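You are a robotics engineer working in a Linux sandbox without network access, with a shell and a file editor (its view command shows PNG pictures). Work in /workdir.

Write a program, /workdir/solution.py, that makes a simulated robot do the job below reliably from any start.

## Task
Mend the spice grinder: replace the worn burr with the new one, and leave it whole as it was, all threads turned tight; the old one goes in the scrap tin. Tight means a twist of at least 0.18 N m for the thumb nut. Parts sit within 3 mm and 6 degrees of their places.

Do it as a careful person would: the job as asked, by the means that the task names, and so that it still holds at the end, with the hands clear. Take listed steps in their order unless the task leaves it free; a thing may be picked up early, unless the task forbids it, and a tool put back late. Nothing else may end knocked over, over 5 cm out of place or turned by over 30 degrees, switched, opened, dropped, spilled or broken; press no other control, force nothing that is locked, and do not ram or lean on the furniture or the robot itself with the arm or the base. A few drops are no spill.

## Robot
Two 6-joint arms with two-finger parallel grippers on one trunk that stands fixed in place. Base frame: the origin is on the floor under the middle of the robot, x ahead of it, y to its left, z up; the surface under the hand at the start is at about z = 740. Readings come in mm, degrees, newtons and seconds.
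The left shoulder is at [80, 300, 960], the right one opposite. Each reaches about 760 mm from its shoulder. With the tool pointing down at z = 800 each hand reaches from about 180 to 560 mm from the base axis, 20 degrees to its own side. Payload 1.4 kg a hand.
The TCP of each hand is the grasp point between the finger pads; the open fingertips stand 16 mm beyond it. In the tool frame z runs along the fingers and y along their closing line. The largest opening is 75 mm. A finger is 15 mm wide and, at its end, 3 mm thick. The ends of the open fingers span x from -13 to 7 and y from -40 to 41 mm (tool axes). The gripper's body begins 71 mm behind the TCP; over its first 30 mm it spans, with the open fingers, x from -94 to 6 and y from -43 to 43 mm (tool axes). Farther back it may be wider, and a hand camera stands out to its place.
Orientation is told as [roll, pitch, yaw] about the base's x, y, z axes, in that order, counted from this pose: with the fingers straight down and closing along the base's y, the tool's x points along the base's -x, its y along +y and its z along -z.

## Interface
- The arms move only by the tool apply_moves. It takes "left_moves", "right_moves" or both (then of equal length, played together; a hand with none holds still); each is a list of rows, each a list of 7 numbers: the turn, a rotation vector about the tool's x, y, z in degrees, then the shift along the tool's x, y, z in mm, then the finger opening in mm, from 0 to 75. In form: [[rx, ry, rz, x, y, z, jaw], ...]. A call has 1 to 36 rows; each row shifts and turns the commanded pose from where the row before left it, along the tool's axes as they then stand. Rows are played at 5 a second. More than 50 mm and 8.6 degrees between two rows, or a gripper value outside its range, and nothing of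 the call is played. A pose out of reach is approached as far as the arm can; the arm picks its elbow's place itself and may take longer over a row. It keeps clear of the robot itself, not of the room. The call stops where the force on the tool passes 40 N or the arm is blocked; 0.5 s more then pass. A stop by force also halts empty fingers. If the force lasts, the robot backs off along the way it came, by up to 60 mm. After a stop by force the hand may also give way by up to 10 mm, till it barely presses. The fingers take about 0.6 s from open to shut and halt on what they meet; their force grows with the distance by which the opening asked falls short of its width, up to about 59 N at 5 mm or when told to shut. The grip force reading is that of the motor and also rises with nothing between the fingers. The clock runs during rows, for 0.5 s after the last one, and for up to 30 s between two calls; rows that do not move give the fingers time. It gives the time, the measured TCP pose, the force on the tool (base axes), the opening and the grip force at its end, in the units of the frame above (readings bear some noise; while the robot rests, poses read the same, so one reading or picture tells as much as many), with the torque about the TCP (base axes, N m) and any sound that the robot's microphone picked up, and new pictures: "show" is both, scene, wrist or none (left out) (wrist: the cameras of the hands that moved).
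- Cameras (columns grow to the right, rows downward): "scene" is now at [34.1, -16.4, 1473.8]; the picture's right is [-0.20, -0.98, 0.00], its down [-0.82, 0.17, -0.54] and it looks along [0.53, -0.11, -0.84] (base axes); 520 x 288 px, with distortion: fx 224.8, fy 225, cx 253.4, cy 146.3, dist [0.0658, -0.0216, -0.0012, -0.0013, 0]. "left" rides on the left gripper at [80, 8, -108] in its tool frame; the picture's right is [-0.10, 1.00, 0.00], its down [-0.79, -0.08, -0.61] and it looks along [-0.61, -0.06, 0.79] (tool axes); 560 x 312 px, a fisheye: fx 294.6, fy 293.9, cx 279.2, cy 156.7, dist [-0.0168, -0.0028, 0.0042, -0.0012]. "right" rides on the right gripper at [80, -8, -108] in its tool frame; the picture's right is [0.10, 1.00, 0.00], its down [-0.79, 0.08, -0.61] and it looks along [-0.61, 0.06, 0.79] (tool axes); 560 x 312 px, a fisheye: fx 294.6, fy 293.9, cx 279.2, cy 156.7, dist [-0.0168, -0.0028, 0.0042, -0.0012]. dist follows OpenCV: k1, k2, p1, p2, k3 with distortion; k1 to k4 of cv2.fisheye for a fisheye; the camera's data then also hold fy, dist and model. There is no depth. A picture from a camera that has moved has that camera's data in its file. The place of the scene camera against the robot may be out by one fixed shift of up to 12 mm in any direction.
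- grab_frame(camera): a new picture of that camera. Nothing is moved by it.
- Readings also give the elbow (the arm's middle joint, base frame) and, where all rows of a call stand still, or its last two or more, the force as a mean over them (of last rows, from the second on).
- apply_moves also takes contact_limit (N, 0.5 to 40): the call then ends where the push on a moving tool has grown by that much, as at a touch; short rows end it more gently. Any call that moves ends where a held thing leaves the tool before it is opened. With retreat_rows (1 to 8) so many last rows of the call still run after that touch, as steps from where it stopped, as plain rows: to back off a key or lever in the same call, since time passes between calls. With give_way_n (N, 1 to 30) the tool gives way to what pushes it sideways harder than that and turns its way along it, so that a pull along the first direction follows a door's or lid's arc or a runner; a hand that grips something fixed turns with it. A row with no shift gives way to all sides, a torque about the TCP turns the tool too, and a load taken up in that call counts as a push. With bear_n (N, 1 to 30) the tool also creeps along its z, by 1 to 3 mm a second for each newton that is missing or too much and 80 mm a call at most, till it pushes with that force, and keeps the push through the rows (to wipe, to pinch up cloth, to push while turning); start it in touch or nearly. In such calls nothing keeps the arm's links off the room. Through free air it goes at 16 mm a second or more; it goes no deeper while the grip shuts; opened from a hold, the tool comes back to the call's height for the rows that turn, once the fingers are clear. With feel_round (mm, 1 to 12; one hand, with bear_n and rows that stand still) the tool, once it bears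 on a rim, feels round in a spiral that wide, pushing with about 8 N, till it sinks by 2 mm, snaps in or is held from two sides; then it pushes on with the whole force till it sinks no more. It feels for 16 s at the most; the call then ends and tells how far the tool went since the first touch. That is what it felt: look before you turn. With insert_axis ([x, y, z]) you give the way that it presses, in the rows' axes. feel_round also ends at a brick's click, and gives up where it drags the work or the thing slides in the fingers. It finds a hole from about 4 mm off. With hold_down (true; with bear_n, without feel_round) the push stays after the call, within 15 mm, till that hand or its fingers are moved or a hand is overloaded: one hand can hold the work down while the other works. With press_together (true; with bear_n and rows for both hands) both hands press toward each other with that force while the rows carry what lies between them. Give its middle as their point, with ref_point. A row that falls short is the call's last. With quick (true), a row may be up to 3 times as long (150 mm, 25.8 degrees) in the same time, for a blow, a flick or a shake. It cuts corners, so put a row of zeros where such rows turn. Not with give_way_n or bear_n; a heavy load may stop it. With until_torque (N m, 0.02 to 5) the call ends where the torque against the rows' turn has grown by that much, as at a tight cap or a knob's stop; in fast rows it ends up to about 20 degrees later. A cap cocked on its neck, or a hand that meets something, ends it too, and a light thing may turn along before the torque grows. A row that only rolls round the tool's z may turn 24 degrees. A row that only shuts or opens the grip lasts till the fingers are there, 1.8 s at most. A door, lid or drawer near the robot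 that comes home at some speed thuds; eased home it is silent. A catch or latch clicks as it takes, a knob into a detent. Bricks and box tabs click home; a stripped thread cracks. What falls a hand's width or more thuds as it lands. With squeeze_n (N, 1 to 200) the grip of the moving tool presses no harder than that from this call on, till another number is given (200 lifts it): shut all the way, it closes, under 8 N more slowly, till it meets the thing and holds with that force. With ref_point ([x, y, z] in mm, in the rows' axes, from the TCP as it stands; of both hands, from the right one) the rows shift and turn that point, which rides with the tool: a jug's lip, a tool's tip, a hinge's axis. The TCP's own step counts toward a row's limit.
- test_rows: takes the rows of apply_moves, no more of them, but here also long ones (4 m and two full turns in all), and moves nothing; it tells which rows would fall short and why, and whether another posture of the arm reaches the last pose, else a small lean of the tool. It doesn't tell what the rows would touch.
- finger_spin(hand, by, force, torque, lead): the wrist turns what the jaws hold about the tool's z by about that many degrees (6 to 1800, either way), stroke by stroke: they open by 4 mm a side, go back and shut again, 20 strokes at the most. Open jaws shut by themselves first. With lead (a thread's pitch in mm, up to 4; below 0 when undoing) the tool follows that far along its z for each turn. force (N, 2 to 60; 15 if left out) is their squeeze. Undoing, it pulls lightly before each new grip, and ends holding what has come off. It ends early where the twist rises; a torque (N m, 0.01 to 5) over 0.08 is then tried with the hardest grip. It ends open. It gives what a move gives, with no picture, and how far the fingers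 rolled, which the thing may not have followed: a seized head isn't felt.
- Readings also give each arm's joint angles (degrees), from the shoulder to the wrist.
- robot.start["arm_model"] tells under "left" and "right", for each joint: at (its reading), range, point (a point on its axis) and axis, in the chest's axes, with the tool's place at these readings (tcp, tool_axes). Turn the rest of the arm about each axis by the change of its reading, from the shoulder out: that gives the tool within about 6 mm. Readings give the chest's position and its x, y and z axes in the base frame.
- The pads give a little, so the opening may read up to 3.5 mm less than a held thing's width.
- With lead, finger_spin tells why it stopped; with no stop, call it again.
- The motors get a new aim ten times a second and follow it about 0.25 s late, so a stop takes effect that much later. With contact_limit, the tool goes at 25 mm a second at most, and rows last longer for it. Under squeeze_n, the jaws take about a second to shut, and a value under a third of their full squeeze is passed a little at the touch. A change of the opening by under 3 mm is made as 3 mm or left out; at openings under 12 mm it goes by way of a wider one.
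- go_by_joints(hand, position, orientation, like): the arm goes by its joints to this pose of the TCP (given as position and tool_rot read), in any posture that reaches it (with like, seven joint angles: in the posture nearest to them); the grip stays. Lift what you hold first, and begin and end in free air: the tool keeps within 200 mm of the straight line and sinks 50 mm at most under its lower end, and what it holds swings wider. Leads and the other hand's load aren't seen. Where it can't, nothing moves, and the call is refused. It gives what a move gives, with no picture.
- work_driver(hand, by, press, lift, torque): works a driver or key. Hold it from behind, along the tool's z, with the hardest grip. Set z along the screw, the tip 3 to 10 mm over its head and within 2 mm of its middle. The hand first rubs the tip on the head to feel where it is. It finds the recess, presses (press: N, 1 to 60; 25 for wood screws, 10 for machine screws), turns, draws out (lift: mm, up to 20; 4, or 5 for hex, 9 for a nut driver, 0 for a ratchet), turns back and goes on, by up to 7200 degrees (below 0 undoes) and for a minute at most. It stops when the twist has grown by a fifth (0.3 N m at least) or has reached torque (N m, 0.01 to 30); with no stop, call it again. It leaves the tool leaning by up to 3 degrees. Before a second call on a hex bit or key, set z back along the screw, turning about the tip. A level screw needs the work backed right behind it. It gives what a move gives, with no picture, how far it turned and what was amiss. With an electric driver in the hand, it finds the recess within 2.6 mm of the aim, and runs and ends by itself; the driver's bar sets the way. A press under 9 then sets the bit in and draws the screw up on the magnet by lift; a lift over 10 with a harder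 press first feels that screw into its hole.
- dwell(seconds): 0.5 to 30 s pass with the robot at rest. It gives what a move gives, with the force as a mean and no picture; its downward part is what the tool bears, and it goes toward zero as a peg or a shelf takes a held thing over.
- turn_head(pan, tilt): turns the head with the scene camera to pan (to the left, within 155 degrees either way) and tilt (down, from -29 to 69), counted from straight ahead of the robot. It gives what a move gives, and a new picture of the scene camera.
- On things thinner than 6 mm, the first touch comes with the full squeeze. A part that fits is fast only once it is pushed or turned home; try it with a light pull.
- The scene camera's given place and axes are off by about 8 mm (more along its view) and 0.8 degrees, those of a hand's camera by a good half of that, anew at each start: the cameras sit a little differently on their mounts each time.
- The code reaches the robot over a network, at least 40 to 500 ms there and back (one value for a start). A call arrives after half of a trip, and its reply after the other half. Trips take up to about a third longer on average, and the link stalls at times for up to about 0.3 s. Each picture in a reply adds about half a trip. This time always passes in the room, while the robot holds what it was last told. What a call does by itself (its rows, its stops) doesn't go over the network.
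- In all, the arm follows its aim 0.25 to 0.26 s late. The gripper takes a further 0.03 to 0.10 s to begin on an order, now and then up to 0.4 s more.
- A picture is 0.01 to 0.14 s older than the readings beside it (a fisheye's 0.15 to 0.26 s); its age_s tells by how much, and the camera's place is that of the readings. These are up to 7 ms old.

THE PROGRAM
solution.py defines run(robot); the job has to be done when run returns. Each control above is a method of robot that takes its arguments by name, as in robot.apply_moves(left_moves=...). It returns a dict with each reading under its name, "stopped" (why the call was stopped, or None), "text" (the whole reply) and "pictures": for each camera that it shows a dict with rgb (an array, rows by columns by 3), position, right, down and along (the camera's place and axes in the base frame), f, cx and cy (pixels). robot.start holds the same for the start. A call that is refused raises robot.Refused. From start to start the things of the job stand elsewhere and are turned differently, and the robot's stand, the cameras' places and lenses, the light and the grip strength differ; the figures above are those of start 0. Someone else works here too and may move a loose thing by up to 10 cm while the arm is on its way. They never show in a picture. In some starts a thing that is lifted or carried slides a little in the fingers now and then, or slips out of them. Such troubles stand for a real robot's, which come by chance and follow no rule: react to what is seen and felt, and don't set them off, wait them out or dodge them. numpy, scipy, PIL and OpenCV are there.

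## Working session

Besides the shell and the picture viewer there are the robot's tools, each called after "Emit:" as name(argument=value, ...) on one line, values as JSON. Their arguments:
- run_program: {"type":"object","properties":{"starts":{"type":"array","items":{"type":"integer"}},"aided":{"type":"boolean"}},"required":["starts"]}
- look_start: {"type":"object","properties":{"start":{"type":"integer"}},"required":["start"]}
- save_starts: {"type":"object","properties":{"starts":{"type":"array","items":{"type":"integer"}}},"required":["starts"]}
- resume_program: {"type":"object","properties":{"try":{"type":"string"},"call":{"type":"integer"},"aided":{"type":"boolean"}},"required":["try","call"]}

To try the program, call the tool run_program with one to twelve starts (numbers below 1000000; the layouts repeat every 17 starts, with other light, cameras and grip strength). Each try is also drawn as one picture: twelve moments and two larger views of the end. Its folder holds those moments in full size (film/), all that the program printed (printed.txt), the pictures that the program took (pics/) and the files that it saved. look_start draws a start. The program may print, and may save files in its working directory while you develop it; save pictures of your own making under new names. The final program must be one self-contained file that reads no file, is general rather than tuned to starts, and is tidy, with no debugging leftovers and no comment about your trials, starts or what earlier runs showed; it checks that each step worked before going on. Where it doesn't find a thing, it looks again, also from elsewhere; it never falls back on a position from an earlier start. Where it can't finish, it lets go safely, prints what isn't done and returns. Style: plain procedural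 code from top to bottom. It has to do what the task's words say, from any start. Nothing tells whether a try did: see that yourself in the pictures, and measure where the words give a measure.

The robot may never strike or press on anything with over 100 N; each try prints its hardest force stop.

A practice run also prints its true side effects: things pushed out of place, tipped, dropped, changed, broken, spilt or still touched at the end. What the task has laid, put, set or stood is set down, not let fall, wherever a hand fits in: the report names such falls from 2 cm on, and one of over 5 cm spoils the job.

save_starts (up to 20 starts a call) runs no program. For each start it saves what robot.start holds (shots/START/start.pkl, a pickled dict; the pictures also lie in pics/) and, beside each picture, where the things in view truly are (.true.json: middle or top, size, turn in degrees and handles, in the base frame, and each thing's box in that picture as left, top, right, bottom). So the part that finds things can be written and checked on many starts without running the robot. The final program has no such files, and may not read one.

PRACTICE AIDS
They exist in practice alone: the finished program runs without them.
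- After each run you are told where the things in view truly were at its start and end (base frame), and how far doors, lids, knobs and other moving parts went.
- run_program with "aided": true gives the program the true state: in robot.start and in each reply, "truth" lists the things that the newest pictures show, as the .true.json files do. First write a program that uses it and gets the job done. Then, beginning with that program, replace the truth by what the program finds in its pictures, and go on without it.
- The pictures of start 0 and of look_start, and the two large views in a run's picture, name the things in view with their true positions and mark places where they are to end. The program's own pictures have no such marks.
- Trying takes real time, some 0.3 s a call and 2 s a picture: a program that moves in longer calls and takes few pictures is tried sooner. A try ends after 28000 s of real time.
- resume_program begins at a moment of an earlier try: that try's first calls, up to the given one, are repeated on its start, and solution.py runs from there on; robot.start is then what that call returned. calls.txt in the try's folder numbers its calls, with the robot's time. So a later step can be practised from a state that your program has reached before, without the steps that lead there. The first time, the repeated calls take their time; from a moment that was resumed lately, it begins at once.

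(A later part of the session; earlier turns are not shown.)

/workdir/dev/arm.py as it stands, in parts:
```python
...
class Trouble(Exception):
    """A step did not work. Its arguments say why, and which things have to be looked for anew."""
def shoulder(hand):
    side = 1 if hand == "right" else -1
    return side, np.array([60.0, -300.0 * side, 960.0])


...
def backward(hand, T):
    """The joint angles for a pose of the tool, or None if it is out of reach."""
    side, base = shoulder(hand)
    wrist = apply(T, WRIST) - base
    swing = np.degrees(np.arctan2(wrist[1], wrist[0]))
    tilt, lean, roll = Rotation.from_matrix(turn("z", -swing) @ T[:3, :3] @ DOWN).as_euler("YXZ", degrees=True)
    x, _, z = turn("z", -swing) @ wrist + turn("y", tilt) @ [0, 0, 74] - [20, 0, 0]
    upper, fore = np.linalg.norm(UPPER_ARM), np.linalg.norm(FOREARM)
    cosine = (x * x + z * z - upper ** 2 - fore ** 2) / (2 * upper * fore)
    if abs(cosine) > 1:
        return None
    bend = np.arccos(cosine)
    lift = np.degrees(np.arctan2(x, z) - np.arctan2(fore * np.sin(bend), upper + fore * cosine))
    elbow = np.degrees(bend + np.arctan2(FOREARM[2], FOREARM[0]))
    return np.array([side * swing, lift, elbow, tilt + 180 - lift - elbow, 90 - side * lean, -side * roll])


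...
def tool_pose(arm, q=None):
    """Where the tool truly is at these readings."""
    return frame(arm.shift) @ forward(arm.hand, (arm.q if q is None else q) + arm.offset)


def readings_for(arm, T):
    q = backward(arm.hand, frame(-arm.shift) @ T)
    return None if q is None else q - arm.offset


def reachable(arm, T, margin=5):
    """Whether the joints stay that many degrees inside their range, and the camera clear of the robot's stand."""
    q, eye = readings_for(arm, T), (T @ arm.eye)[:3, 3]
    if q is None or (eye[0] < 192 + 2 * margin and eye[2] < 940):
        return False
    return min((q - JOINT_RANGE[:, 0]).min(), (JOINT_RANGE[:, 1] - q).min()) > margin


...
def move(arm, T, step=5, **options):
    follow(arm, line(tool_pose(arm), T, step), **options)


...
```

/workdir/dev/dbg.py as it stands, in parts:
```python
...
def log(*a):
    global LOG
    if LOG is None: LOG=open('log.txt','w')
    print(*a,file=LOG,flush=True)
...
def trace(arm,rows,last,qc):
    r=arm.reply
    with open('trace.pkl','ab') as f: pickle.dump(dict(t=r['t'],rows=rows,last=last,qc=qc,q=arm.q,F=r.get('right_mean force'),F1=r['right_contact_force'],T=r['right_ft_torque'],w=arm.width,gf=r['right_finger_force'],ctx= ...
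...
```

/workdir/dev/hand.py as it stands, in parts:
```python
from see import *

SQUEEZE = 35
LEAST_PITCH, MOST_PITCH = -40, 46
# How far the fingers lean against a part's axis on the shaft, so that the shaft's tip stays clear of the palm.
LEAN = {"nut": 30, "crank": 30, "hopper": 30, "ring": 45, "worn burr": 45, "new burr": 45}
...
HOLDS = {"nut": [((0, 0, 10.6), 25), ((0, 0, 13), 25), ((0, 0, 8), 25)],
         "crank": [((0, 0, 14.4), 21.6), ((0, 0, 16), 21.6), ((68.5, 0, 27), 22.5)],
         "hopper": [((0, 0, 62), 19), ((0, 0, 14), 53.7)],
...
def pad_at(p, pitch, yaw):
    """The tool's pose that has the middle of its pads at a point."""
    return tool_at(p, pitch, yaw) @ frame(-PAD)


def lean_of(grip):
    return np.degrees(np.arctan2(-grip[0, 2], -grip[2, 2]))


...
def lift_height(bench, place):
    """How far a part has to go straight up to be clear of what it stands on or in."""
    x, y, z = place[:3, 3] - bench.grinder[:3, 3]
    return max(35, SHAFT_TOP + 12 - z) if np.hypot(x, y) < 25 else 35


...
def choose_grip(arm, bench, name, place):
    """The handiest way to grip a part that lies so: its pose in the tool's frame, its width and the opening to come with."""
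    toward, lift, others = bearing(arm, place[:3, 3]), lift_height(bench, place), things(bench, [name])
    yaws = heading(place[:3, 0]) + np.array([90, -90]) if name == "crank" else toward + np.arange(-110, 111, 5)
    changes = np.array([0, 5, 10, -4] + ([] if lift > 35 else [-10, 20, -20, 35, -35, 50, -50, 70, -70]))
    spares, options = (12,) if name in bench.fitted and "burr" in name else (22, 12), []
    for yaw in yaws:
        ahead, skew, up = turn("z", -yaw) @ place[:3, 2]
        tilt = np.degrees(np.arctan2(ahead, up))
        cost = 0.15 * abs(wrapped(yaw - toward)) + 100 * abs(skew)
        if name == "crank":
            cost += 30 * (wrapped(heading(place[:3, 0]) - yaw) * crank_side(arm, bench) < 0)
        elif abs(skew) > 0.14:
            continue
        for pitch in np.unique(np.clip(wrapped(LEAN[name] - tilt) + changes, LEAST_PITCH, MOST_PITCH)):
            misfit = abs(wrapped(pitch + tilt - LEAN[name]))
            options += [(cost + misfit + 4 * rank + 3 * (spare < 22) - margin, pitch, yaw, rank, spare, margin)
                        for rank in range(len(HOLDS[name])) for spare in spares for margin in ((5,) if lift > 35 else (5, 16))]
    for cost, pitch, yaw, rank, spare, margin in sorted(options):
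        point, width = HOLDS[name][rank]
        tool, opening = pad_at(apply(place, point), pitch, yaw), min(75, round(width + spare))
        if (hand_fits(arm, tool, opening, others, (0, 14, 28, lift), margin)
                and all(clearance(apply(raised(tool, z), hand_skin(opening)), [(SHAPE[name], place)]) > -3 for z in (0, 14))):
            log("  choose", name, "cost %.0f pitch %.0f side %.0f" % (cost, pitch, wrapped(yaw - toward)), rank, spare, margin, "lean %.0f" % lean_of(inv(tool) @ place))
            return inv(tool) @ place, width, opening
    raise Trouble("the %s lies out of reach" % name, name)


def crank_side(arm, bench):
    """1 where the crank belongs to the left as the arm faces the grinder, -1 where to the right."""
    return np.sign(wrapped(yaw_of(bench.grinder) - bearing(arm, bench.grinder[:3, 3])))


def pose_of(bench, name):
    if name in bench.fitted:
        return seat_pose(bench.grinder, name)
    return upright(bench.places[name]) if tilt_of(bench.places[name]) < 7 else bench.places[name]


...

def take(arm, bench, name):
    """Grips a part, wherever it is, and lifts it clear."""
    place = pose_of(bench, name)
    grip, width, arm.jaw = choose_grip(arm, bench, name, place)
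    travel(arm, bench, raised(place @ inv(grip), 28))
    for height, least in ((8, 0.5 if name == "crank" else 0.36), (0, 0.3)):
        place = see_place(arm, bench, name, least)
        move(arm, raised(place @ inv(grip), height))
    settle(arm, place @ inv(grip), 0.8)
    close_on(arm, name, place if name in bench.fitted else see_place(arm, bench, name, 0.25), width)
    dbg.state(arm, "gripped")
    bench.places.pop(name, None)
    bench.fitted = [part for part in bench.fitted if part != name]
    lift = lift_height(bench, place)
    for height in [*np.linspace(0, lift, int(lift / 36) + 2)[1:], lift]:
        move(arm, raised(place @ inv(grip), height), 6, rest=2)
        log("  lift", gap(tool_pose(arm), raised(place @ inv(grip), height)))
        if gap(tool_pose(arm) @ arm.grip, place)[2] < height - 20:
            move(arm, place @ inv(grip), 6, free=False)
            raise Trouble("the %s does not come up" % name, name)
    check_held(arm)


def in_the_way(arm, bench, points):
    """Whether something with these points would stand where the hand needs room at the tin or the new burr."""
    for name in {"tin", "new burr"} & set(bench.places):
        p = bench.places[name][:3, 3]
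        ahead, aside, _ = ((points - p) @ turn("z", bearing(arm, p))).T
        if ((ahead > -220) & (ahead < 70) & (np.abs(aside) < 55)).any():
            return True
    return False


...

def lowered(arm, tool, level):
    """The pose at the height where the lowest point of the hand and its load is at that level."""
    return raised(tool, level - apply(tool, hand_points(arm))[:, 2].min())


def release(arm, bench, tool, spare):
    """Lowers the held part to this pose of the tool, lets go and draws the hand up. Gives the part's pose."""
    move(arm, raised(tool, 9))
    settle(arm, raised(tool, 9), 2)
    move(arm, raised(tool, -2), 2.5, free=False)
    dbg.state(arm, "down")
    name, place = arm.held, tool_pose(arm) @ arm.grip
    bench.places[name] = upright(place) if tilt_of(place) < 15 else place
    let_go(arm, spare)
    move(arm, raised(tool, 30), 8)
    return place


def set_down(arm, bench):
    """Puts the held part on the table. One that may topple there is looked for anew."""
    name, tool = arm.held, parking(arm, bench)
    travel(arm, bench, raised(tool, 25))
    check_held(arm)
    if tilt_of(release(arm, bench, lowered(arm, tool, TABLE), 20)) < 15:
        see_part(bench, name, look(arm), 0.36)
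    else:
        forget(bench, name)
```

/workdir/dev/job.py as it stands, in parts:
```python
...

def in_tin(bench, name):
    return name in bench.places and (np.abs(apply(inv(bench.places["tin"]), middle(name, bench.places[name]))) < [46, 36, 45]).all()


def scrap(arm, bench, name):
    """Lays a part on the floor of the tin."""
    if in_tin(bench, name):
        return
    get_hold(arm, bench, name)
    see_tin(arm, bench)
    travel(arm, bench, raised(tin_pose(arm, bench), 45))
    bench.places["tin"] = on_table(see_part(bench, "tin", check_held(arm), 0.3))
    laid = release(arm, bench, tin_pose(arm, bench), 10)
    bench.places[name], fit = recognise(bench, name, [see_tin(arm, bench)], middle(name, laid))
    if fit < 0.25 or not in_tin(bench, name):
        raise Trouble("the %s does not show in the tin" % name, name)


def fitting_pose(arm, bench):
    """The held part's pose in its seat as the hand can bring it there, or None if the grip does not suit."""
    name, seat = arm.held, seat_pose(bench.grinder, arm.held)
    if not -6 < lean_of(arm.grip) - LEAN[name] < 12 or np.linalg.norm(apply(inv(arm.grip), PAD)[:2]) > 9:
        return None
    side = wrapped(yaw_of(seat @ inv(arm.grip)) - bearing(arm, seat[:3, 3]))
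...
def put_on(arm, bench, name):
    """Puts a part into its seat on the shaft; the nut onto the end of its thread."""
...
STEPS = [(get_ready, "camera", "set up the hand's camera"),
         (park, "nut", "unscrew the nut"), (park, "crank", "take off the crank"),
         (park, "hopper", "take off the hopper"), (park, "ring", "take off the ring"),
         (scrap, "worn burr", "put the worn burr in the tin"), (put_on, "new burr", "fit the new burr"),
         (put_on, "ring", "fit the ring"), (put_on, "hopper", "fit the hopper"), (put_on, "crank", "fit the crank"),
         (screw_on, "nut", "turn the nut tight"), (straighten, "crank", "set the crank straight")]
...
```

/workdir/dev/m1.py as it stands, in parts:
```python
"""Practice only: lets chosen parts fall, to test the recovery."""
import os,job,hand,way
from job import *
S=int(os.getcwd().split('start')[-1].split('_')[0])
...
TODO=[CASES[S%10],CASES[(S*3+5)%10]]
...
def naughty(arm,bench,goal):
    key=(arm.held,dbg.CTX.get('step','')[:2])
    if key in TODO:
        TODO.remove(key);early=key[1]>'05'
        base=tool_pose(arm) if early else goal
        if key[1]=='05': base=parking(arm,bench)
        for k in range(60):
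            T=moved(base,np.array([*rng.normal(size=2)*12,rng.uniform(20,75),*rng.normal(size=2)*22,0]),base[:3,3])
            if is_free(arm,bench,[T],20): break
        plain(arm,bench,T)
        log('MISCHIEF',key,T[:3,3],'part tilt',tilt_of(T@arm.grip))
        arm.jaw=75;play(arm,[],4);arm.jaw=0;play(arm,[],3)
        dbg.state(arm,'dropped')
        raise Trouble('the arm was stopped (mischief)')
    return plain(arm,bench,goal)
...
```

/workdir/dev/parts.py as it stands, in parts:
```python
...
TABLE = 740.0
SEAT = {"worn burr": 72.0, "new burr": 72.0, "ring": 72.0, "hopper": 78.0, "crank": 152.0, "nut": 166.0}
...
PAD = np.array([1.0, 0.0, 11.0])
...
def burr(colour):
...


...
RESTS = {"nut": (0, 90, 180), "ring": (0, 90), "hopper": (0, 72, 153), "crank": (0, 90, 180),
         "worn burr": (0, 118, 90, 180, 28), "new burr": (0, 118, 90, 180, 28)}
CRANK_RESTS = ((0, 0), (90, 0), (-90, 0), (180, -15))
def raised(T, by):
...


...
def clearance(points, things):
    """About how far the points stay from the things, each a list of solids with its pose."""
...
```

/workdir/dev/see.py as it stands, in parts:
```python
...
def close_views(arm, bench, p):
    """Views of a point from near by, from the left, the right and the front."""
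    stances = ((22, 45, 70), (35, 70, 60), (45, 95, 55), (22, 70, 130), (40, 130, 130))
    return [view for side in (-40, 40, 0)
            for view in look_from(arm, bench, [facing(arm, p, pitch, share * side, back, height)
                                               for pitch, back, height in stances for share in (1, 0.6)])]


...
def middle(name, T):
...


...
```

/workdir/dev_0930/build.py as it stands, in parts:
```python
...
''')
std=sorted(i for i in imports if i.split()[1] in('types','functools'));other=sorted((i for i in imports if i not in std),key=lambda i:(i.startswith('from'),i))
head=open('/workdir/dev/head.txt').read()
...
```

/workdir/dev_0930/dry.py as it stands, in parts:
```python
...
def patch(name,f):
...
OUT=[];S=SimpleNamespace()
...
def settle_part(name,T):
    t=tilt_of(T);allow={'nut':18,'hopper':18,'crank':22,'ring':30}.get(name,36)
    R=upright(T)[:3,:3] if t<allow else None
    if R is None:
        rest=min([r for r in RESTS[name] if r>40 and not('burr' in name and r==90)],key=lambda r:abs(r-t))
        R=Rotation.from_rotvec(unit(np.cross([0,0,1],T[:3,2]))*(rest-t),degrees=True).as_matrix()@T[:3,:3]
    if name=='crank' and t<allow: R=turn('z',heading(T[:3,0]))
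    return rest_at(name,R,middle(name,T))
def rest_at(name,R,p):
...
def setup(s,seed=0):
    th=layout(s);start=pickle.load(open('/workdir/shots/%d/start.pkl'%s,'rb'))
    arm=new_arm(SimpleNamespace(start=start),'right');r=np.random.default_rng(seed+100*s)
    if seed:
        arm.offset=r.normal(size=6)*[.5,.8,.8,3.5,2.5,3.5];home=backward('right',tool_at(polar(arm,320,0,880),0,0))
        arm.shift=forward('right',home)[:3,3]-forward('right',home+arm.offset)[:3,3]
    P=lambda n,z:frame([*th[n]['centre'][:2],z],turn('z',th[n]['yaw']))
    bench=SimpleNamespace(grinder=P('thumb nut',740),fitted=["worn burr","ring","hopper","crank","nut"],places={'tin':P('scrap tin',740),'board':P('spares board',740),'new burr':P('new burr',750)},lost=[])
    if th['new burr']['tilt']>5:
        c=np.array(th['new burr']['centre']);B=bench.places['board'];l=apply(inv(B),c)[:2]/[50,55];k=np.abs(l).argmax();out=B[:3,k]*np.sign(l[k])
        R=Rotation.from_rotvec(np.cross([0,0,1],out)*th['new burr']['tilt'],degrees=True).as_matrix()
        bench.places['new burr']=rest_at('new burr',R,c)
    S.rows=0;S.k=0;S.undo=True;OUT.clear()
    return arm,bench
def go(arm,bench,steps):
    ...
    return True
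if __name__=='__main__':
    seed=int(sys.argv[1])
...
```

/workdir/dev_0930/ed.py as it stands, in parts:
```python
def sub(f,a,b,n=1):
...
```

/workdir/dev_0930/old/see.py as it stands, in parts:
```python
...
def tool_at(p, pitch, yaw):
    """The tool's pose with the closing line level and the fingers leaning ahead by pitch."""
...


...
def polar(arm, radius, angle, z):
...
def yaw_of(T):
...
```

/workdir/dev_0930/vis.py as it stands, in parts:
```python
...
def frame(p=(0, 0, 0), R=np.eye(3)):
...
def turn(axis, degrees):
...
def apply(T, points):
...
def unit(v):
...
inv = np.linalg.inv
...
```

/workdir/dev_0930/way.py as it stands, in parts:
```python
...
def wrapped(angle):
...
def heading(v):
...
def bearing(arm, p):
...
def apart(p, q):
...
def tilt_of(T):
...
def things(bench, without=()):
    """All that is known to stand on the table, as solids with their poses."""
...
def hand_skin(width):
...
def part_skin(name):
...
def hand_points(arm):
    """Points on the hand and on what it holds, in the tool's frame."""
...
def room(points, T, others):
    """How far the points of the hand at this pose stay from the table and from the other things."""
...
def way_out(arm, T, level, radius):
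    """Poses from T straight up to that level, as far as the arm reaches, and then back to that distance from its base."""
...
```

```bash
cd /workdir/dev; cat > dry2.py <<'EOF'
"""Geometric dry run of recoveries: a part lies anywhere near where it was carried. usage: dry2.py SEED layouts..."""
from dry import *
import dry,copy
NAMES=['nut','crank','hopper','ring','new burr']
def random_pose(r,arm,bench,name):
    a=bench.places[name][:3,3];b=bench.grinder[:3,3];others=things(bench,[name])
    while True:
        p=a+(b-a)*(r.uniform(0,.8) if r.random()<.4 else 0)+np.append(r.normal(size=2)*42,0)
        if name=='crank': R=turn('xy',CRANK_RESTS[r.integers(4)])
        else: R=turn('y',r.choice({'nut':[0,90,180],'ring':[0,90,180],'hopper':[0,72,72,153],'new burr':[0,118,90,180]}[name]))
        T=rest_at(name,turn('z',r.uniform(0,360))@R,p)
        if name=='new burr' and (np.abs(apply(inv(bench.places['board']),p)[:2])<[45,50]).all(): T=raised(T,10)
        if middle(name,T)[0]>275 and clearance(apply(T,part_skin(name)),others)>-0.5: return T
def case(seed,s,name,verbose=False):
    arm,bench=setup(s,seed)
    if (seed,s) not in CACHE:
        assert go(arm,bench,STEPS[:6]),OUT
        CACHE[seed,s]=copy.deepcopy((arm,bench))
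    arm,bench=copy.deepcopy(CACHE[seed,s]);r=np.random.default_rng([seed,s,NAMES.index(name)]);OUT.clear();S.undo=False
    T=bench.places[name]=random_pose(r,arm,bench,name);t=time.time();ok=False;why=''
    for attempt in range(4):
        try: job.put_on(arm,bench,name);ok=True;break
        except Trouble as e:
            OUT.append('  FAIL %s'%(e.args,))
            if why==e.args[0] and 'aside' not in why: break
            why=e.args[0]
    n=sum(l.split()[0]=='parking' for l in OUT)
    print('OK ' if ok else 'BAD',seed,s,name,middle(name,T).round(),'tilt %.0f dir %.0f'%(tilt_of(T),wrapped(heading(T[:3,0 if name=='crank' else 2])-bearing(arm,T[:3,3]))),'room %.0f'%clearance(apply(T,part_skin(name)),things(copy.deepcopy(CACHE[seed,s][1]),[name])),'regrips',n,why,'%.0fs'%(time.time()-t),flush=True)
    if verbose: print('\n'.join(l for l in OUT if l.split()[0] in('parking','choose','FAIL','FORGET')))
CACHE={}
if __name__=='__main__':
    seed=int(sys.argv[1]);names=[a.replace('_',' ') for a in sys.argv[2:] if not a.isdigit()]
    for s in [int(a) for a in sys.argv[2:] if a.isdigit()] or range(17):
        for name in names or NAMES: case(seed,s,name,bool(names))
EOF
(timeout 570 python3 dry2.py 1 > /tmp/d1.out 2>&1 &) ; timeout 570 python3 dry2.py 2 > /tmp/d2.out 2>&1; sleep 2; cat /tmp/d1.out /tmp/d2.out | grep -c OK; cat /tmp/d1.out /tmp/d2.out | grep -v '^OK' | cut -c1-150
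```

```text
84
BAD 1 0 nut [433.  88. 749.] tilt 180 dir 66 room 49 regrips 0 the nut lies out of reach 0s
BAD 1 0 crank [ 486. -104.  752.] tilt 90 dir 97 room 77 regrips 0 the crank lies out of reach 0s
BAD 1 0 ring [307. 153. 755.] tilt 180 dir 110 room 85 regrips 10 the ring cannot be gripped the right way up 4s
BAD 1 1 nut [416.  76. 749.] tilt 180 dir -45 room 28 regrips 10 the nut cannot be gripped the right way up 2s
BAD 1 1 crank [428. -36. 752.] tilt 90 dir 148 room -0 regrips 0 the crank lies out of reach 0s
BAD 1 1 hopper [ 294. -107.  782.] tilt 153 dir -126 room 56 regrips 3 there is no clear way for the hand 5s
BAD 1 2 ring [454.  18. 755.] tilt 180 dir -145 room 45 regrips 10 the ring cannot be gripped the right way up 2s
BAD 1 2 new burr [ 580. -478.  752.] tilt 180 dir 28 room 5 regrips 0 the new burr lies out of reach 0s
BAD 1 3 crank [371. -26. 752.] tilt 90 dir 145 room 45 regrips 0 the crank lies out of reach 0s
BAD 1 3 hopper [ 307. -141.  782.] tilt 153 dir 179 room 100 regrips 0 the hopper lies out of reach 0s
BAD 1 4 nut [507. -71. 749.] tilt 180 dir 76 room 44 regrips 10 the nut cannot be gripped the right way up 9s
BAD 1 4 ring [422.  40. 763.] tilt 90 dir -46 room 5 regrips 10 the ring cannot be gripped the right way up 2s
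BAD 1 5 nut [518. -88. 749.] tilt 180 dir -6 room 11 regrips 0 the nut lies out of reach 0s
BAD 1 5 crank [446.  -8. 759.] tilt 165 dir -122 room 33 regrips 0 the crank lies out of reach 0s
BAD 1 6 nut [ 391. -124.  749.] tilt 180 dir -19 room 13 regrips 0 the nut lies out of reach 1s
BAD 1 6 crank [436. -60. 759.] tilt 165 dir 167 room 45 regrips 0 the crank lies out of reach 0s
BAD 1 6 new burr [ 488. -611.  752.] tilt 180 dir 46 room 57 regrips 10 the new burr cannot be gripped the right way up 7s
BAD 1 7 nut [ 445. -108.  753.] tilt 90 dir 70 room 25 regrips 10 the nut cannot be gripped the right way up 7s
BAD 1 7 new burr [ 519. -334.  757.] tilt 118 dir 27 room 57 regrips 0 the new burr lies out of reach 0s
BAD 1 8 nut [394.  45. 753.] tilt 90 dir -149 room 26 regrips 0 the nut lies out of reach 0s
BAD 1 8 hopper [340.  -4. 783.] tilt 72 dir 15 room 9 regrips 0 there is no clear way for the hand 2s
BAD 1 9 ring [ 331. -267.  763.] tilt 90 dir -5 room 57 regrips 10 the ring cannot be gripped the right way up 4s
BAD 1 10 nut [438.  26. 749.] tilt 180 dir 140 room 70 regrips 10 the nut cannot be gripped the right way up 10s
BAD 1 10 new burr [ 522. -396.  752.] tilt 180 dir 82 room 2 regrips 10 the new burr cannot be gripped the right way up 5s
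BAD 1 11 nut [340.  18. 753.] tilt 90 dir 67 room 5 regrips 10 the nut cannot be gripped the right way up 1s
BAD 1 11 ring [502. -37. 755.] tilt 180 dir -84 room 25 regrips 10 the ring cannot be gripped the right way up 5s
BAD 1 11 new burr [ 528. -374.  752.] tilt 180 dir 156 room 7 regrips 10 the new burr cannot be gripped the right way up 23s
BAD 1 12 nut [395.  70. 753.] tilt 90 dir -70 room 23 regrips 10 the nut cannot be gripped the right way up 10s
BAD 1 12 crank [476. -45. 752.] tilt 90 dir 91 room 75 regrips 10 the crank cannot be gripped the right way up 4s
BAD 1 12 hopper [ 351. -117.  783.] tilt 72 dir 34 room 15 regrips 10 the hopper cannot be gripped the right way up 8s
BAD 1 12 ring [294.  -1. 755.] tilt 180 dir 10 room 42 regrips 10 the ring cannot be gripped the right way up 11s
BAD 1 12 new burr [ 384. -309.  752.] tilt 180 dir 127 room 2 regrips 0 there is no clear way for the hand 3s
BAD 1 13 hopper [ 388. -167.  782.] tilt 153 dir 49 room 9 regrips 0 the hopper lies out of reach 0s
BAD 1 13 new burr [ 463. -232.  757.] tilt 118 dir 139 room 34 regrips 0 the new burr lies out of reach 0s
BAD 2 0 nut [ 387. -108.  753.] tilt 90 dir -129 room 10 regrips 0 the nut lies out of reach 0s
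BAD 2 0 crank [ 396. -175.  759.] tilt 165 dir -3 room 8 regrips 0 the crank lies out of reach 0s
BAD 2 0 ring [338.  89. 763.] tilt 90 dir -149 room 26 regrips 0 the ring lies out of reach 0s
BAD 2 0 new burr [ 431. -553.  752.] tilt 180 dir 39 room 4 regrips 10 the new burr cannot be gripped the right way up 14s
BAD 2 1 crank [449. -16. 752.] tilt 90 dir 149 room 28 regrips 10 the crank cannot be gripped the right way up 7s
BAD 2 2 nut [538. -57. 753.] tilt 90 dir -141 room 76 regrips 0 the nut lies out of reach 0s
BAD 2 2 crank [422.  26. 759.] tilt 165 dir 104 room 26 regrips 0 the crank lies out of reach 0s
BAD 2 2 new burr [ 532. -436.  757.] tilt 90 dir -55 room 5 regrips 10 the new burr cannot be gripped the right way up 5s
BAD 2 3 ring [ 419. -340.  755.] tilt 180 dir -22 room 70 regrips 10 the ring cannot be gripped the right way up 4s
BAD 2 4 nut [ 526. -116.  753.] tilt 90 dir -169 room 48 regrips 0 the nut lies out of reach 0s
BAD 2 4 hopper [ 417. -127.  782.] tilt 153 dir -54 room 42 regrips 1 the hopper lies out of reach 0s
BAD 2 4 ring [314.  49. 763.] tilt 90 dir 124 room 35 regrips 0 the ring lies out of reach 0s
BAD 2 5 nut [336.  95. 753.] tilt 90 dir -64 room 62 regrips 10 the nut cannot be gripped the right way up 2s
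BAD 2 6 crank [528. -30. 752.] tilt 90 dir 154 room 100 regrips 10 the crank cannot be gripped the right way up 7s
BAD 2 6 ring [ 384. -154.  763.] tilt 90 dir 1 room 1 regrips 0 the ring lies out of reach 0s
BAD 2 6 new burr [ 507. -318.  757.] tilt 118 dir 31 room 2 regrips 0 the new burr lies out of reach 0s
BAD 2 7 nut [473. -47. 749.] tilt 180 dir 95 room 57 regrips 0 the nut lies out of reach 0s
BAD 2 7 hopper [ 356. -255.  782.] tilt 153 dir -154 room 50 regrips 0 the hopper lies out of reach 0s
BAD 2 7 new burr [ 514. -403.  752.] tilt 180 dir -48 room 1 regrips 1 the new burr lies out of reach 2s
BAD 2 8 new burr [ 556. -315.  752.] tilt 180 dir -149 room 41 regrips 10 the new burr cannot be gripped the right way up 4s
BAD 2 9 crank [365.  33. 752.] tilt 90 dir 60 room 32 regrips 10 the crank cannot be gripped the right way up 8s
BAD 2 9 ring [ 417. -309.  755.] tilt 180 dir 174 room 4 regrips 0 the ring lies out of reach 0s
BAD 2 9 new burr [ 425. -496.  752.] tilt 180 dir -115 room 43 regrips 10 the new burr cannot be gripped the right way up 22s
BAD 2 10 nut [417.  79. 753.] tilt 90 dir 49 room 31 regrips 0 the nut lies out of reach 0s
BAD 2 10 crank [410. -55. 759.] tilt 165 dir -122 room 34 regrips 0 the crank lies out of reach 0s
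BAD 2 10 hopper [361. 134. 782.] tilt 153 dir 95 room 27 regrips 10 the hopper cannot be gripped the right way up 3s
BAD 2 11 nut [321.  18. 753.] tilt 90 dir -44 room 12 regrips 10 the nut cannot be gripped the right way up 2s
BAD 2 11 crank [345.  38. 752.] tilt 90 dir 54 room 12 regrips 10 the crank cannot be gripped the right way up 4s
BAD 2 11 new burr [ 460. -331.  752.] tilt 180 dir -176 room 13 regrips 10 the new burr cannot be gripped the right way up 16s
BAD 2 13 crank [349.  91. 752.] tilt 90 dir -127 room 10 regrips 10 the crank cannot be gripped the right way up 4s
BAD 2 13 new burr [ 587. -130.  752.] tilt 0 dir -18 room 11 regrips 0 there is no clear way for the hand 4s
BAD 2 14 nut [420.  69. 749.] tilt 180 dir 134 room 67 regrips 10 the nut cannot be gripped the right way up 3s
BAD 2 14 ring [ 428. -201.  763.] tilt 90 dir 3 room 4 regrips 10 the ring cannot be gripped the right way up 3s
BAD 2 15 crank [ 485. -187.  752.] tilt 90 dir -12 room 5 regrips 0 the crank lies out of reach 0s
BAD 2 16 nut [551. -85. 753.] tilt 90 dir -108 room 50 regrips 0 the nut lies out of reach 1s
BAD 2 16 ring [352.  26. 763.] tilt 90 dir 15 room 42 regrips 10 the ring cannot be gripped the right way up 6s
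BAD 2 16 new burr [ 611. -578.  767.] tilt 118 dir 65 room 0 regrips 0 the new burr lies out of reach 0s
```

```bash
cd /workdir; cp -r dev dev_1100
cd dev; cat > e_tmp.py <<'EOF'
from ed import sub
sub('arm.py','''    if q is None or (eye[0] < 192 + 2 * margin and eye[2] < 940):
''','''    if q is None or (eye[0] < 192 + 2 * margin and eye[2] < 940) or np.hypot(*(eye - shoulder(arm.hand)[1])[:2]) < 105:
''')
sub('arm.py','and the camera clear of the robot\'s stand."""','and the camera clear of the robot\'s body."""')
sub('hand.py','''((0, 0, 16), 21.6), ((68.5, 0, 27), 22.5)],''','''((0, 0, 16), 21.6), ((0, 0, 4), 21.6), ((68.5, 0, 27), 22.5)],''')
sub('hand.py','''    """The handiest way to grip a part that lies so: its pose in the tool's frame, its width and the opening to come with."""
    toward, lift, others = bearing(arm, place[:3, 3]), lift_height(bench, place), things(bench, [name])
    yaws = heading(place[:3, 0]) + np.array([90, -90]) if name == "crank" else toward + np.arange(-110, 111, 5)
    changes = np.array([0, 5, 10, -4] + ([] if lift > 35 else [-10, 20, -20, 35, -35, 50, -50, 70, -70]))
    spares, options = (12,) if name in bench.fitted and "burr" in name else (22, 12), []
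    for yaw in yaws:
        ahead, skew, up = turn("z", -yaw) @ place[:3, 2]
        tilt = np.degrees(np.arctan2(ahead, up))
        cost = 0.15 * abs(wrapped(yaw - toward)) + 100 * abs(skew)
        if name == "crank":
            cost += 30 * (wrapped(heading(place[:3, 0]) - yaw) * crank_side(arm, bench) < 0)
        elif abs(skew) > 0.14:
            continue
        for pitch in np.unique(np.clip(wrapped(LEAN[name] - tilt) + changes, LEAST_PITCH, MOST_PITCH)):
''','''    """The handiest way to grip a part that lies so: its pose in the tool's frame, its width and the opening to come with.

    Gives None where the hand has no room."""
    toward, lift, others = bearing(arm, place[:3, 3]), lift_height(bench, place), things(bench, [name])
    if lift == 35 and clearance(apply(raised(place, 20), part_skin(name)), others) < -4:
        return None
    yaws = heading(place[:3, 0]) + np.arange(0, 360, 90) if name == "crank" else toward + np.arange(-110, 111, 5)
    spares, options = (12,) if name in bench.fitted and "burr" in name else (22, 12), []
    for yaw in yaws:
        ahead, skew, up = turn("z", -yaw) @ place[:3, 2]
        tilt = np.degrees(np.arctan2(ahead, up))
        cost = 0.15 * abs(wrapped(yaw - toward)) + 100 * abs(skew)
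        if name == "crank":
            across = np.sin(np.radians(heading(place[:3, 0]) - yaw))
            cost += 30 * (across * crank_side(arm, bench) < 0.5)
            if (abs(across) < 0.5) != (tilt_of(place) > 135):
                continue
        elif abs(skew) > 0.14:
            continue
        pitches = wrapped(LEAN[name] - tilt) + np.array([0, 5, 10, -4])
        for pitch in np.unique(np.clip(pitches if lift > 35 else [*pitches, *PITCHES], PITCHES[0], PITCHES[-1])):
''')
sub('hand.py','''    raise Trouble("the %s lies out of reach" % name, name)
''','''    return None
''')
sub('hand.py','LEAST_PITCH, MOST_PITCH = -40, 46\n','PITCHES = np.array([-40, -32, -24, -16, -8, 0, 10, 20, 30, 38, 46])\n')
sub('hand.py','''def take(arm, bench, name):
    """Grips a part, wherever it is, and lifts it clear."""
    place = pose_of(bench, name)
    grip, width, arm.jaw = choose_grip(arm, bench, name, place)
''','''def in_tin(bench, name):
    return name in bench.places and (np.abs(apply(inv(bench.places["tin"]), middle(name, bench.places[name]))) < [46, 36, 45]).all()


def make_room(arm, bench, name):
    """Sets aside the loose part that is most in the way of this one."""
    place = pose_of(bench, name)
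    near = {other: apart(T[:3, 3], place[:3, 3]) for other, T in bench.places.items() if other in SEAT and other != name}
    for other in sorted(near, key=near.get):
        without = SimpleNamespace(grinder=bench.grinder, fitted=bench.fitted, places=dict(bench.places))
        del without.places[other]
        if choose_grip(arm, without, name, place) and choose_grip(arm, bench, other, pose_of(bench, other)):
            take(arm, bench, other)
            set_down(arm, bench, name)
            raise Trouble("the %s had to be set aside" % other, name)
    raise Trouble("the %s lies out of reach" % name, name)


def take(arm, bench, name):
    """Grips a part, wherever it is, and lifts it clear."""
    place = pose_of(bench, name)
    grip, width, arm.jaw = choose_grip(arm, bench, name, place) or make_room(arm, bench, name)
''')
s=open('hand.py').read()
a=s.index('def in_the_way');b=s.index('def lowered')
s=s[:a]+'''def parking_spots(arm, bench, shunned):
    """Places on the table with their costs, the best well back from its edge and far from the shunned part."""
    spots, rightmost = [], bearing(arm, bench.places.get("board", bench.grinder)[:3, 3]) - 5
    for angle in np.arange(max(rightmost, -40), 58, 3):
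        for radius in range(300, 510, 20):
            p = polar(arm, radius, angle, TABLE)
            away = p - bench.grinder[:3, 3]
            if p[0] > 330 and away[0] < 50 and np.linalg.norm(away) > 125:
                near = max(170 - apart(p, bench.places[shunned][:3, 3]), 0) if shunned in bench.places else 0
                spots.append((4 * (away[1] < 0) + 0.3 * near + 0.1 * max(400 - p[0], 0) - 0.05 * radius, p))
    return spots


def parking_stances(arm, bench):
    """Orientations of the tool, against the arm's bearing, with their costs and whether the held part stands at them.

    A crank that lay upside down is held across its arm, and is rolled over onto its side."""
    lean, rolls, stances = lean_of(arm.grip), (0,), []
    if arm.held == "crank" and abs(arm.grip[1, 0]) < 0.5:
        lean, rolls = wrapped(lean + 180), (-50, 50)
    pitches = np.unique(np.clip([lean, lean - 8, lean + 8, *PITCHES], PITCHES[0], PITCHES[-1]))
    for side, pitch, roll in product((0, 30, -30, 60, -60, 85, -85, 108, -108), pitches, rolls):
        T = frame(R=turn("z", side) @ turn("x", roll)) @ tool_at((0, 0, 0), pitch, 0)
        stands = tilt_of(T @ arm.grip) < 25
        turned = wrapped(heading((T @ arm.grip)[:3, 0]) - 90 * crank_side(arm, bench)) * (arm.held == "crank")
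        stances.append((4 * abs(lean - pitch) + 0.2 * abs(side) + abs(turned) * (1 if stands else 0.1), T, stands))
    return stances


def in_the_way(arm, bench, points):
    """Whether something with these points would stand where the hand needs room at the tin or the new burr."""
    for name in ({"new burr"} if in_tin(bench, "worn burr") else {"tin", "new burr"}) & set(bench.places):
        p = bench.places[name][:3, 3]
        ahead, aside, _ = ((points - p) @ turn("z", bearing(arm, p))).T
        if ((ahead > -220) & (ahead < 70) & (np.abs(aside) < 55)).any():
            return True
    return False


def parking(arm, bench, shunned):
    """The tool's pose that puts the held part on a clear place of the table, as upright as the grip allows.

    A part that will not stand goes where the hand can lean back to get a better grip of it."""
    own, others = apply(arm.grip, part_skin(arm.held)), things(bench)
    hand = hand_skin(min(75, round(arm.span + 22)))
    points, best, chosen = np.vstack([own, hand]), np.inf, None
    options = product(parking_stances(arm, bench), parking_spots(arm, bench, shunned))
    for (cost, T, stands), (more, p) in sorted(options, key=lambda option: option[0][0] + option[1][0]):
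        if cost + more > best:
            break
        tool = frame(p - [0, 0, apply(T, points)[:, 2].min()], turn("z", bearing(arm, p))) @ T
        poses = [tool] if stands else [tool, pad_at([*apply(tool, PAD)[:2], TABLE + 13], -26, yaw_of(tool))]
        if all(reachable(arm, raised(P, z), 7) for P in poses for z in (0, 40)) and not in_the_way(arm, bench, apply(tool, own)):
            margin = min(45, *(clearance(apply(raised(P, z), points), others) for P in poses for z in (0, 60)))
            if margin > 10 and cost + more + 0.6 * (45 - margin) < best:
                best, chosen = cost + more + 0.6 * (45 - margin), tool
    if chosen is None:
        raise Trouble("there is no room on the table for the %s" % arm.held)
    log("  parking", chosen[:3, 3], "cost %.0f tilt %.0f side %.0f" % (best, tilt_of(chosen @ arm.grip), wrapped(yaw_of(chosen) - bearing(arm, chosen[:3, 3]))), "margin %.0f" % clearance(apply(chosen, points), others))
    return chosen


'''+s[b:]
open('hand.py','w').write(s)
sub('hand.py','''    hand = hand_skin(min(75, round(arm.span + 22)))
    points, best, chosen = np.vstack([own, hand]), np.inf, None
''','''    points, best, chosen = np.vstack([own, hand_skin(min(75, round(arm.span + 22)))]), np.inf, None
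''')
sub('hand.py','''    move(arm, raised(tool, 30), 8)
    return place
''','''    move(arm, frame(30 * unit([0, 0, 1] - tool[2, 1] * tool[:3, 1])) @ tool, 8)
    return place
''')
sub('hand.py','''def set_down(arm, bench):
    """Puts the held part on the table. One that may topple there is looked for anew."""
    name, tool = arm.held, parking(arm, bench)
''','''def set_down(arm, bench, shunned="new burr"):
    """Puts the held part on the table. One that may topple there is looked for anew."""
    name, tool = arm.held, parking(arm, bench, shunned)
''')
sub('hand.py','from see import *\n','from see import *\nfrom itertools import product\n')
sub('build.py',"('types','functools')","('types','functools','itertools')")
sub('job.py','''def in_tin(bench, name):
    return name in bench.places and (np.abs(apply(inv(bench.places["tin"]), middle(name, bench.places[name]))) < [46, 36, 45]).all()


''','')
sub('see.py','''(22, 70, 130), (40, 130, 130))''','''(-12, -5, 65), (22, 70, 130), (-28, -25, 55), (40, 130, 130))''')
sub('dry.py',"allow={'nut':18,'hopper':18,'crank':22,'ring':30}.get(name,36)","allow={'nut':40,'hopper':30,'crank':40,'ring':48}.get(name,52)")
sub('dry.py','''    if R is None:
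        rest=min([r for r in RESTS[name] if r>40 and not('burr' in name and r==90)],key=lambda r:abs(r-t))
''','''    if R is None and name=='crank':
        R=max((turn('z',heading(T[:3,0]))@turn('xy',r) for r in CRANK_RESTS[1:]),key=lambda R:np.trace(R.T@T[:3,:3])-.7*(R[2,2]<-.5))
    if R is None:
        rest={'nut':90 if t<112 else 180,'ring':90 if t<118 else 180,'hopper':72 if t<108 else 153}.get(name,118 if t<140 else 180)
''')
sub('m1.py',"parking(arm,bench)","parking(arm,bench,'new burr')")
EOF
python3 e_tmp.py; grep -n "LEAST_PITCH\|MOST_PITCH" *.py | grep -v e_tmp; timeout 500 python3 dry.py 3 > /tmp/dry.out 2>&1; grep -E '^==|FAIL|SLOW|Error' /tmp/dry.out | tr '\n' ';'; grep parking /tmp/dry.out | awk '{print}' | cut -c1-80 | head -n 32
```

```text
== 0 True 467.4 [-80.  85.];== 1 True 464.0 [-70.  70.];== 2 True 463.2 [-75.  80.];== 3 True 464.4 [-65.  70.];== 4 True 466.8 [-80.  80.];== 5 True 465.2 [-70.  70.];== 6 True 466.6 [-85.  80.];== 7 True 467.6 [-70.  75.];== 8 True 463.4 [-75.  75.];== 9 True 457.2 [-75.  75.];== 10 True 466.0 [-80.  80.];== 11 True 451.8 [-80.  75.];== 12 True 473.2 [-85.  85.];== 13 True 463.8 [-65.  70.];== 14 True 456.4 [-75.  75.];== 15 True 474.2 [-70.  70.];== 16 True 472.2 [-85.  85.];  parking [395.55  70.68 760.68] cost -25 tilt 0 side 0 margin 54
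  parking [441.63 -81.01 764.43] cost -22 tilt 0 side 0 margin 46
  parking [333.43 118.61 812.53] cost -15 tilt 0 side 0 margin 39
  parking [351.81 -89.17 766.54] cost -13 tilt 0 side 0 margin 46
  parking [431.71   3.69 760.68] cost -24 tilt 0 side 0 margin 47
  parking [355.69  -1.73 764.43] cost -11 tilt 0 side 0 margin 36
  parking [330.5  120.51 812.53] cost -18 tilt 0 side 0 margin 51
  parking [334.2  -98.96 766.54] cost -8 tilt 0 side 0 margin 41
  parking [498.64 -60.01 760.68] cost -25 tilt 0 side 0 margin 58
  parking [400.38 -89.91 764.43] cost -20 tilt 0 side 0 margin 61
  parking [383.5   81.24 812.53] cost -23 tilt 0 side 0 margin 92
  parking [ 390.35 -219.57  766.54] cost -16 tilt 0 side 0 margin 45
  parking [379.4   84.69 760.68] cost -23 tilt 0 side 0 margin 98
  parking [405.31 -27.31 764.43] cost -22 tilt 0 side 0 margin 45
  parking [ 516.86 -353.68  812.53] cost -17 tilt 0 side 0 margin 42
  parking [ 373.95 -123.83  766.54] cost -15 tilt 0 side 0 margin 48
  parking [510.97 -84.06 760.68] cost -25 tilt 0 side 0 margin 48
  parking [400.74 -90.48 764.43] cost -20 tilt 0 side 0 margin 50
  parking [384.15  80.69 812.53] cost -23 tilt 0 side 0 margin 68
  parking [ 355.46 -177.09  766.54] cost -12 tilt 0 side 0 margin 48
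  parking [404.01   5.37 760.68] cost -23 tilt 0 side 0 margin 49
  parking [344.84 -19.16 764.43] cost -10 tilt 0 side 0 margin 37
  parking [335.28 117.4  812.53] cost -19 tilt 0 side 0 margin 80
  parking [ 379.67 -285.51  766.54] cost -8 tilt 0 side 0 margin 42
  parking [451.31 -58.17 760.68] cost -23 tilt 0 side 0 margin 44
  parking [331.56  20.4  764.43] cost -14 tilt 0 side 0 margin 53
  parking [341.65 113.13 812.53] cost -13 tilt 0 side 0 margin 34
  parking [355.91 -94.98 766.54] cost -11 tilt 0 side 0 margin 41
  parking [376.73  86.89 760.68] cost -23 tilt 0 side 0 margin 54
  parking [ 359.35 -186.92  764.43] cost -12 tilt 0 side 0 margin 49
  parking [ 559.17 -328.84  812.53] cost -3 tilt 0 side 0 margin 38
  parking [476.97 -62.22 766.54] cost -9 tilt 0 side -30 margin 30
```

```bash
cd /workdir/dev; (timeout 570 python3 dry2.py 1 > /tmp/d1.out 2>&1 &) ; timeout 570 python3 dry2.py 2 > /tmp/d2.out 2>&1; sleep 2; cat /tmp/d1.out /tmp/d2.out | grep -c OK; cat /tmp/d1.out /tmp/d2.out | grep -v '^OK' | cut -c1-150
```

```text
142
BAD 1 3 new burr [ 528. -402.  752.] tilt 0 dir 12 room 5 regrips 0 there is no clear way for the hand 12s
BAD 1 6 ring [ 332. -109.  763.] tilt 90 dir -41 room 65 regrips 0 there is no clear way for the hand 2s
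BAD 1 12 crank [476. -45. 752.] tilt 90 dir 91 room 75 regrips 10 the crank cannot be gripped the right way up 11s
BAD 2 0 crank [ 396. -175.  759.] tilt 165 dir -3 room 8 regrips 0 there is no clear way for the hand 2s
BAD 2 4 hopper [379.  83. 782.] tilt 153 dir -78 room 76 regrips 1 there is no clear way for the hand 5s
BAD 2 6 new burr [ 507. -318.  757.] tilt 118 dir 31 room 2 regrips 0 the new burr lies out of reach 6s
BAD 2 7 hopper [ 550. -331.  782.] tilt 153 dir 11 room 33 regrips 2 there is no clear way for the hand 7s
BAD 2 10 hopper [361. 134. 782.] tilt 153 dir 95 room 27 regrips 1 there is no clear way for the hand 4s
BAD 2 13 new burr [ 587. -130.  752.] tilt 0 dir -18 room 11 regrips 0 there is no clear way for the hand 5s
BAD 2 16 new burr [ 611. -578.  767.] tilt 118 dir 65 room 0 regrips 0 the new burr lies out of reach 1s
```

```bash
cd /workdir/dev; cat > dry3.py <<'EOF'
from dry2 import *
plain=way.travel
def tv(arm,bench,goal):
    try: return plain(arm,bench,goal)
    except Trouble:
        pts,oth=hand_points(arm),things(bench)
        for tag,T in (('start',tool_pose(arm)),('goal',goal)):
            w=way_out(arm,T,1060,490)
            print('   ',tag,arm.held,T[:3,3].round(),'q',readings_for(arm,T).round(),'top',w[-1][:3,3].round(),readings_for(arm,w[-1]).round(),'room',[round(room(pts,P,oth)) for P in w][:8])
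        raise
patch('travel',tv)
for seed,s,n in ((1,3,'new burr'),(1,6,'ring'),(2,0,'crank'),(2,4,'hopper'),(2,7,'hopper'),(2,10,'hopper'),(2,13,'new burr')):
    case(seed,s,n)
case(1,12,'crank',True)
EOF
timeout 500 python3 dry3.py 2>&1 | awk '!seen[$0]++' | cut -c1-220
```

```text
    start None [519.  97. 820.] q [39. 73. 31. 47. 89.  5.] top [ 428.   19. 1060.] [38. 40. 37. 75. 89.  4.] room [35, 35, 55, 75, 95, 100, 100, 100]
    goal None [ 528. -403.  793.] q [-17.  74.  31.  81.  90.  67.] top [ 528. -403.  793.] [-17.  74.  31.  81.  90.  67.] room [2]
BAD 1 3 new burr [ 528. -402.  752.] tilt 0 dir 12 room 5 regrips 0 there is no clear way for the hand 12s
    start None [513. 110. 820.] q [42. 62. 51. 30. 90.  6.] top [ 409.   16. 1060.] [42. 23. 62. 58. 90.  6.] room [35, 55, 75, 95, 100, 100, 100, 100]
    goal None [ 343. -109.  799.] q [24. 63. 65. 82. 75. 29.] top [ 343. -109.  799.] [24. 63. 65. 82. 75. 29.] room [7]
BAD 1 6 ring [ 332. -109.  763.] tilt 90 dir -41 room 65 regrips 0 there is no clear way for the hand 2s
    start None [490.  44. 820.] q [35. 67. 39. 58. 84. -7.] top [ 428.   -6. 1000.] [35. 42. 44. 78. 84. -8.] room [34, 54, 74, 74, 94, 100, 100, 100]
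    goal None [ 434. -162.  789.] q [17. 66. 49. 82. 86. -5.] top [ 434. -162.  789.] [17. 66. 49. 82. 86. -5.] room [10]
BAD 2 0 crank [ 396. -175.  759.] tilt 165 dir -3 room 8 regrips 0 there is no clear way for the hand 2s
    start None [358.  50. 812.] q [ 40.  56.  65.  64.  50. -99.] top [358.  50. 892.] [ 40.  53.  53.  80.  50. -99.] room [9, 16, 29, 41, 53]
    goal None [309.  86. 821.] q [ 73.  74.  39.  83. 130. -68.] top [309.  86. 821.] [ 73.  74.  39.  83. 130. -68.] room [6]
BAD 2 4 hopper [379.  83. 782.] tilt 153 dir -78 room 76 regrips 1 there is no clear way for the hand 4s
    start None [357. -62. 818.] q [ 23.  30. 112.  31.  44. -67.] top [ 357.  -62. 1058.] [ 23.  19.  70.  84.  44. -67.] room [17, 23, 37, 49, 61, 74, 100, 100]
    goal None [350.  -4. 823.] q [ 51.  61.  55.  82. 100. -43.] top [350.  -4. 823.] [ 51.  61.  55.  82. 100. -43.] room [6]
BAD 2 7 hopper [ 550. -331.  782.] tilt 153 dir 11 room 33 regrips 2 there is no clear way for the hand 6s
    start None [423.  14. 809.] q [ 53.  62.  55.  70. 139.  96.] top [423.  14. 869.] [ 53.  59.  46.  82. 139.  96.] room [10, 15, 29, 40]
    goal None [461. -32. 821.] q [20. 74. 37. 81. 58. 65.] top [461. -32. 821.] [20. 74. 37. 81. 58. 65.] room [4]
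BAD 2 10 hopper [361. 134. 782.] tilt 153 dir 95 room 27 regrips 1 there is no clear way for the hand 3s
    start None [499. 137. 820.] q [46. 60. 53. 27. 87. -4.] top [ 400.   38. 1060.] [46. 21. 64. 55. 87. -4.] room [35, 55, 75, 95, 100, 100, 100, 100]
    goal None [ 588. -137.  788.] q [  8.  74.  34.  68.  41. -95.] top [ 511. -161.  968.] [  6.  42.  53.  83.  41. -98.] room [13, 12, -1, 3, 21, 40, 48, 34]
BAD 2 13 new burr [ 587. -130.  752.] tilt 0 dir -18 room 11 regrips 0 there is no clear way for the hand 5s
BAD 1 12 crank [476. -45. 752.] tilt 90 dir 91 room 75 regrips 10 the crank cannot be gripped the right way up 10s
  choose crank cost 84 pitch 10 side 1 0 22 16 lean 100
  parking [ 369.06 -382.95  765.56] cost 246 tilt 54 side -30 margin 22
  FORGET crank tilt 54
  choose crank cost 55 pitch -32 side -30 2 22 16 lean 58
  parking [ 372.98 -366.67  758.63] cost 142 tilt 28 side -30 margin 20
  FORGET crank tilt 28
  choose crank cost 18 pitch 30 side -29 0 22 16 lean 30
  parking [431.72  34.41 764.43] cost 98 tilt 0 side -85 margin 27
  choose crank cost 8 pitch 20 side 96 0 22 16 lean 20
  parking [431.72  34.41 765.08] cost -10 tilt 0 side 0 margin 21
  choose crank cost -6 pitch 20 side 0 0 22 16 lean 20
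  FAIL ('the crank cannot be gripped the right way up',)
```

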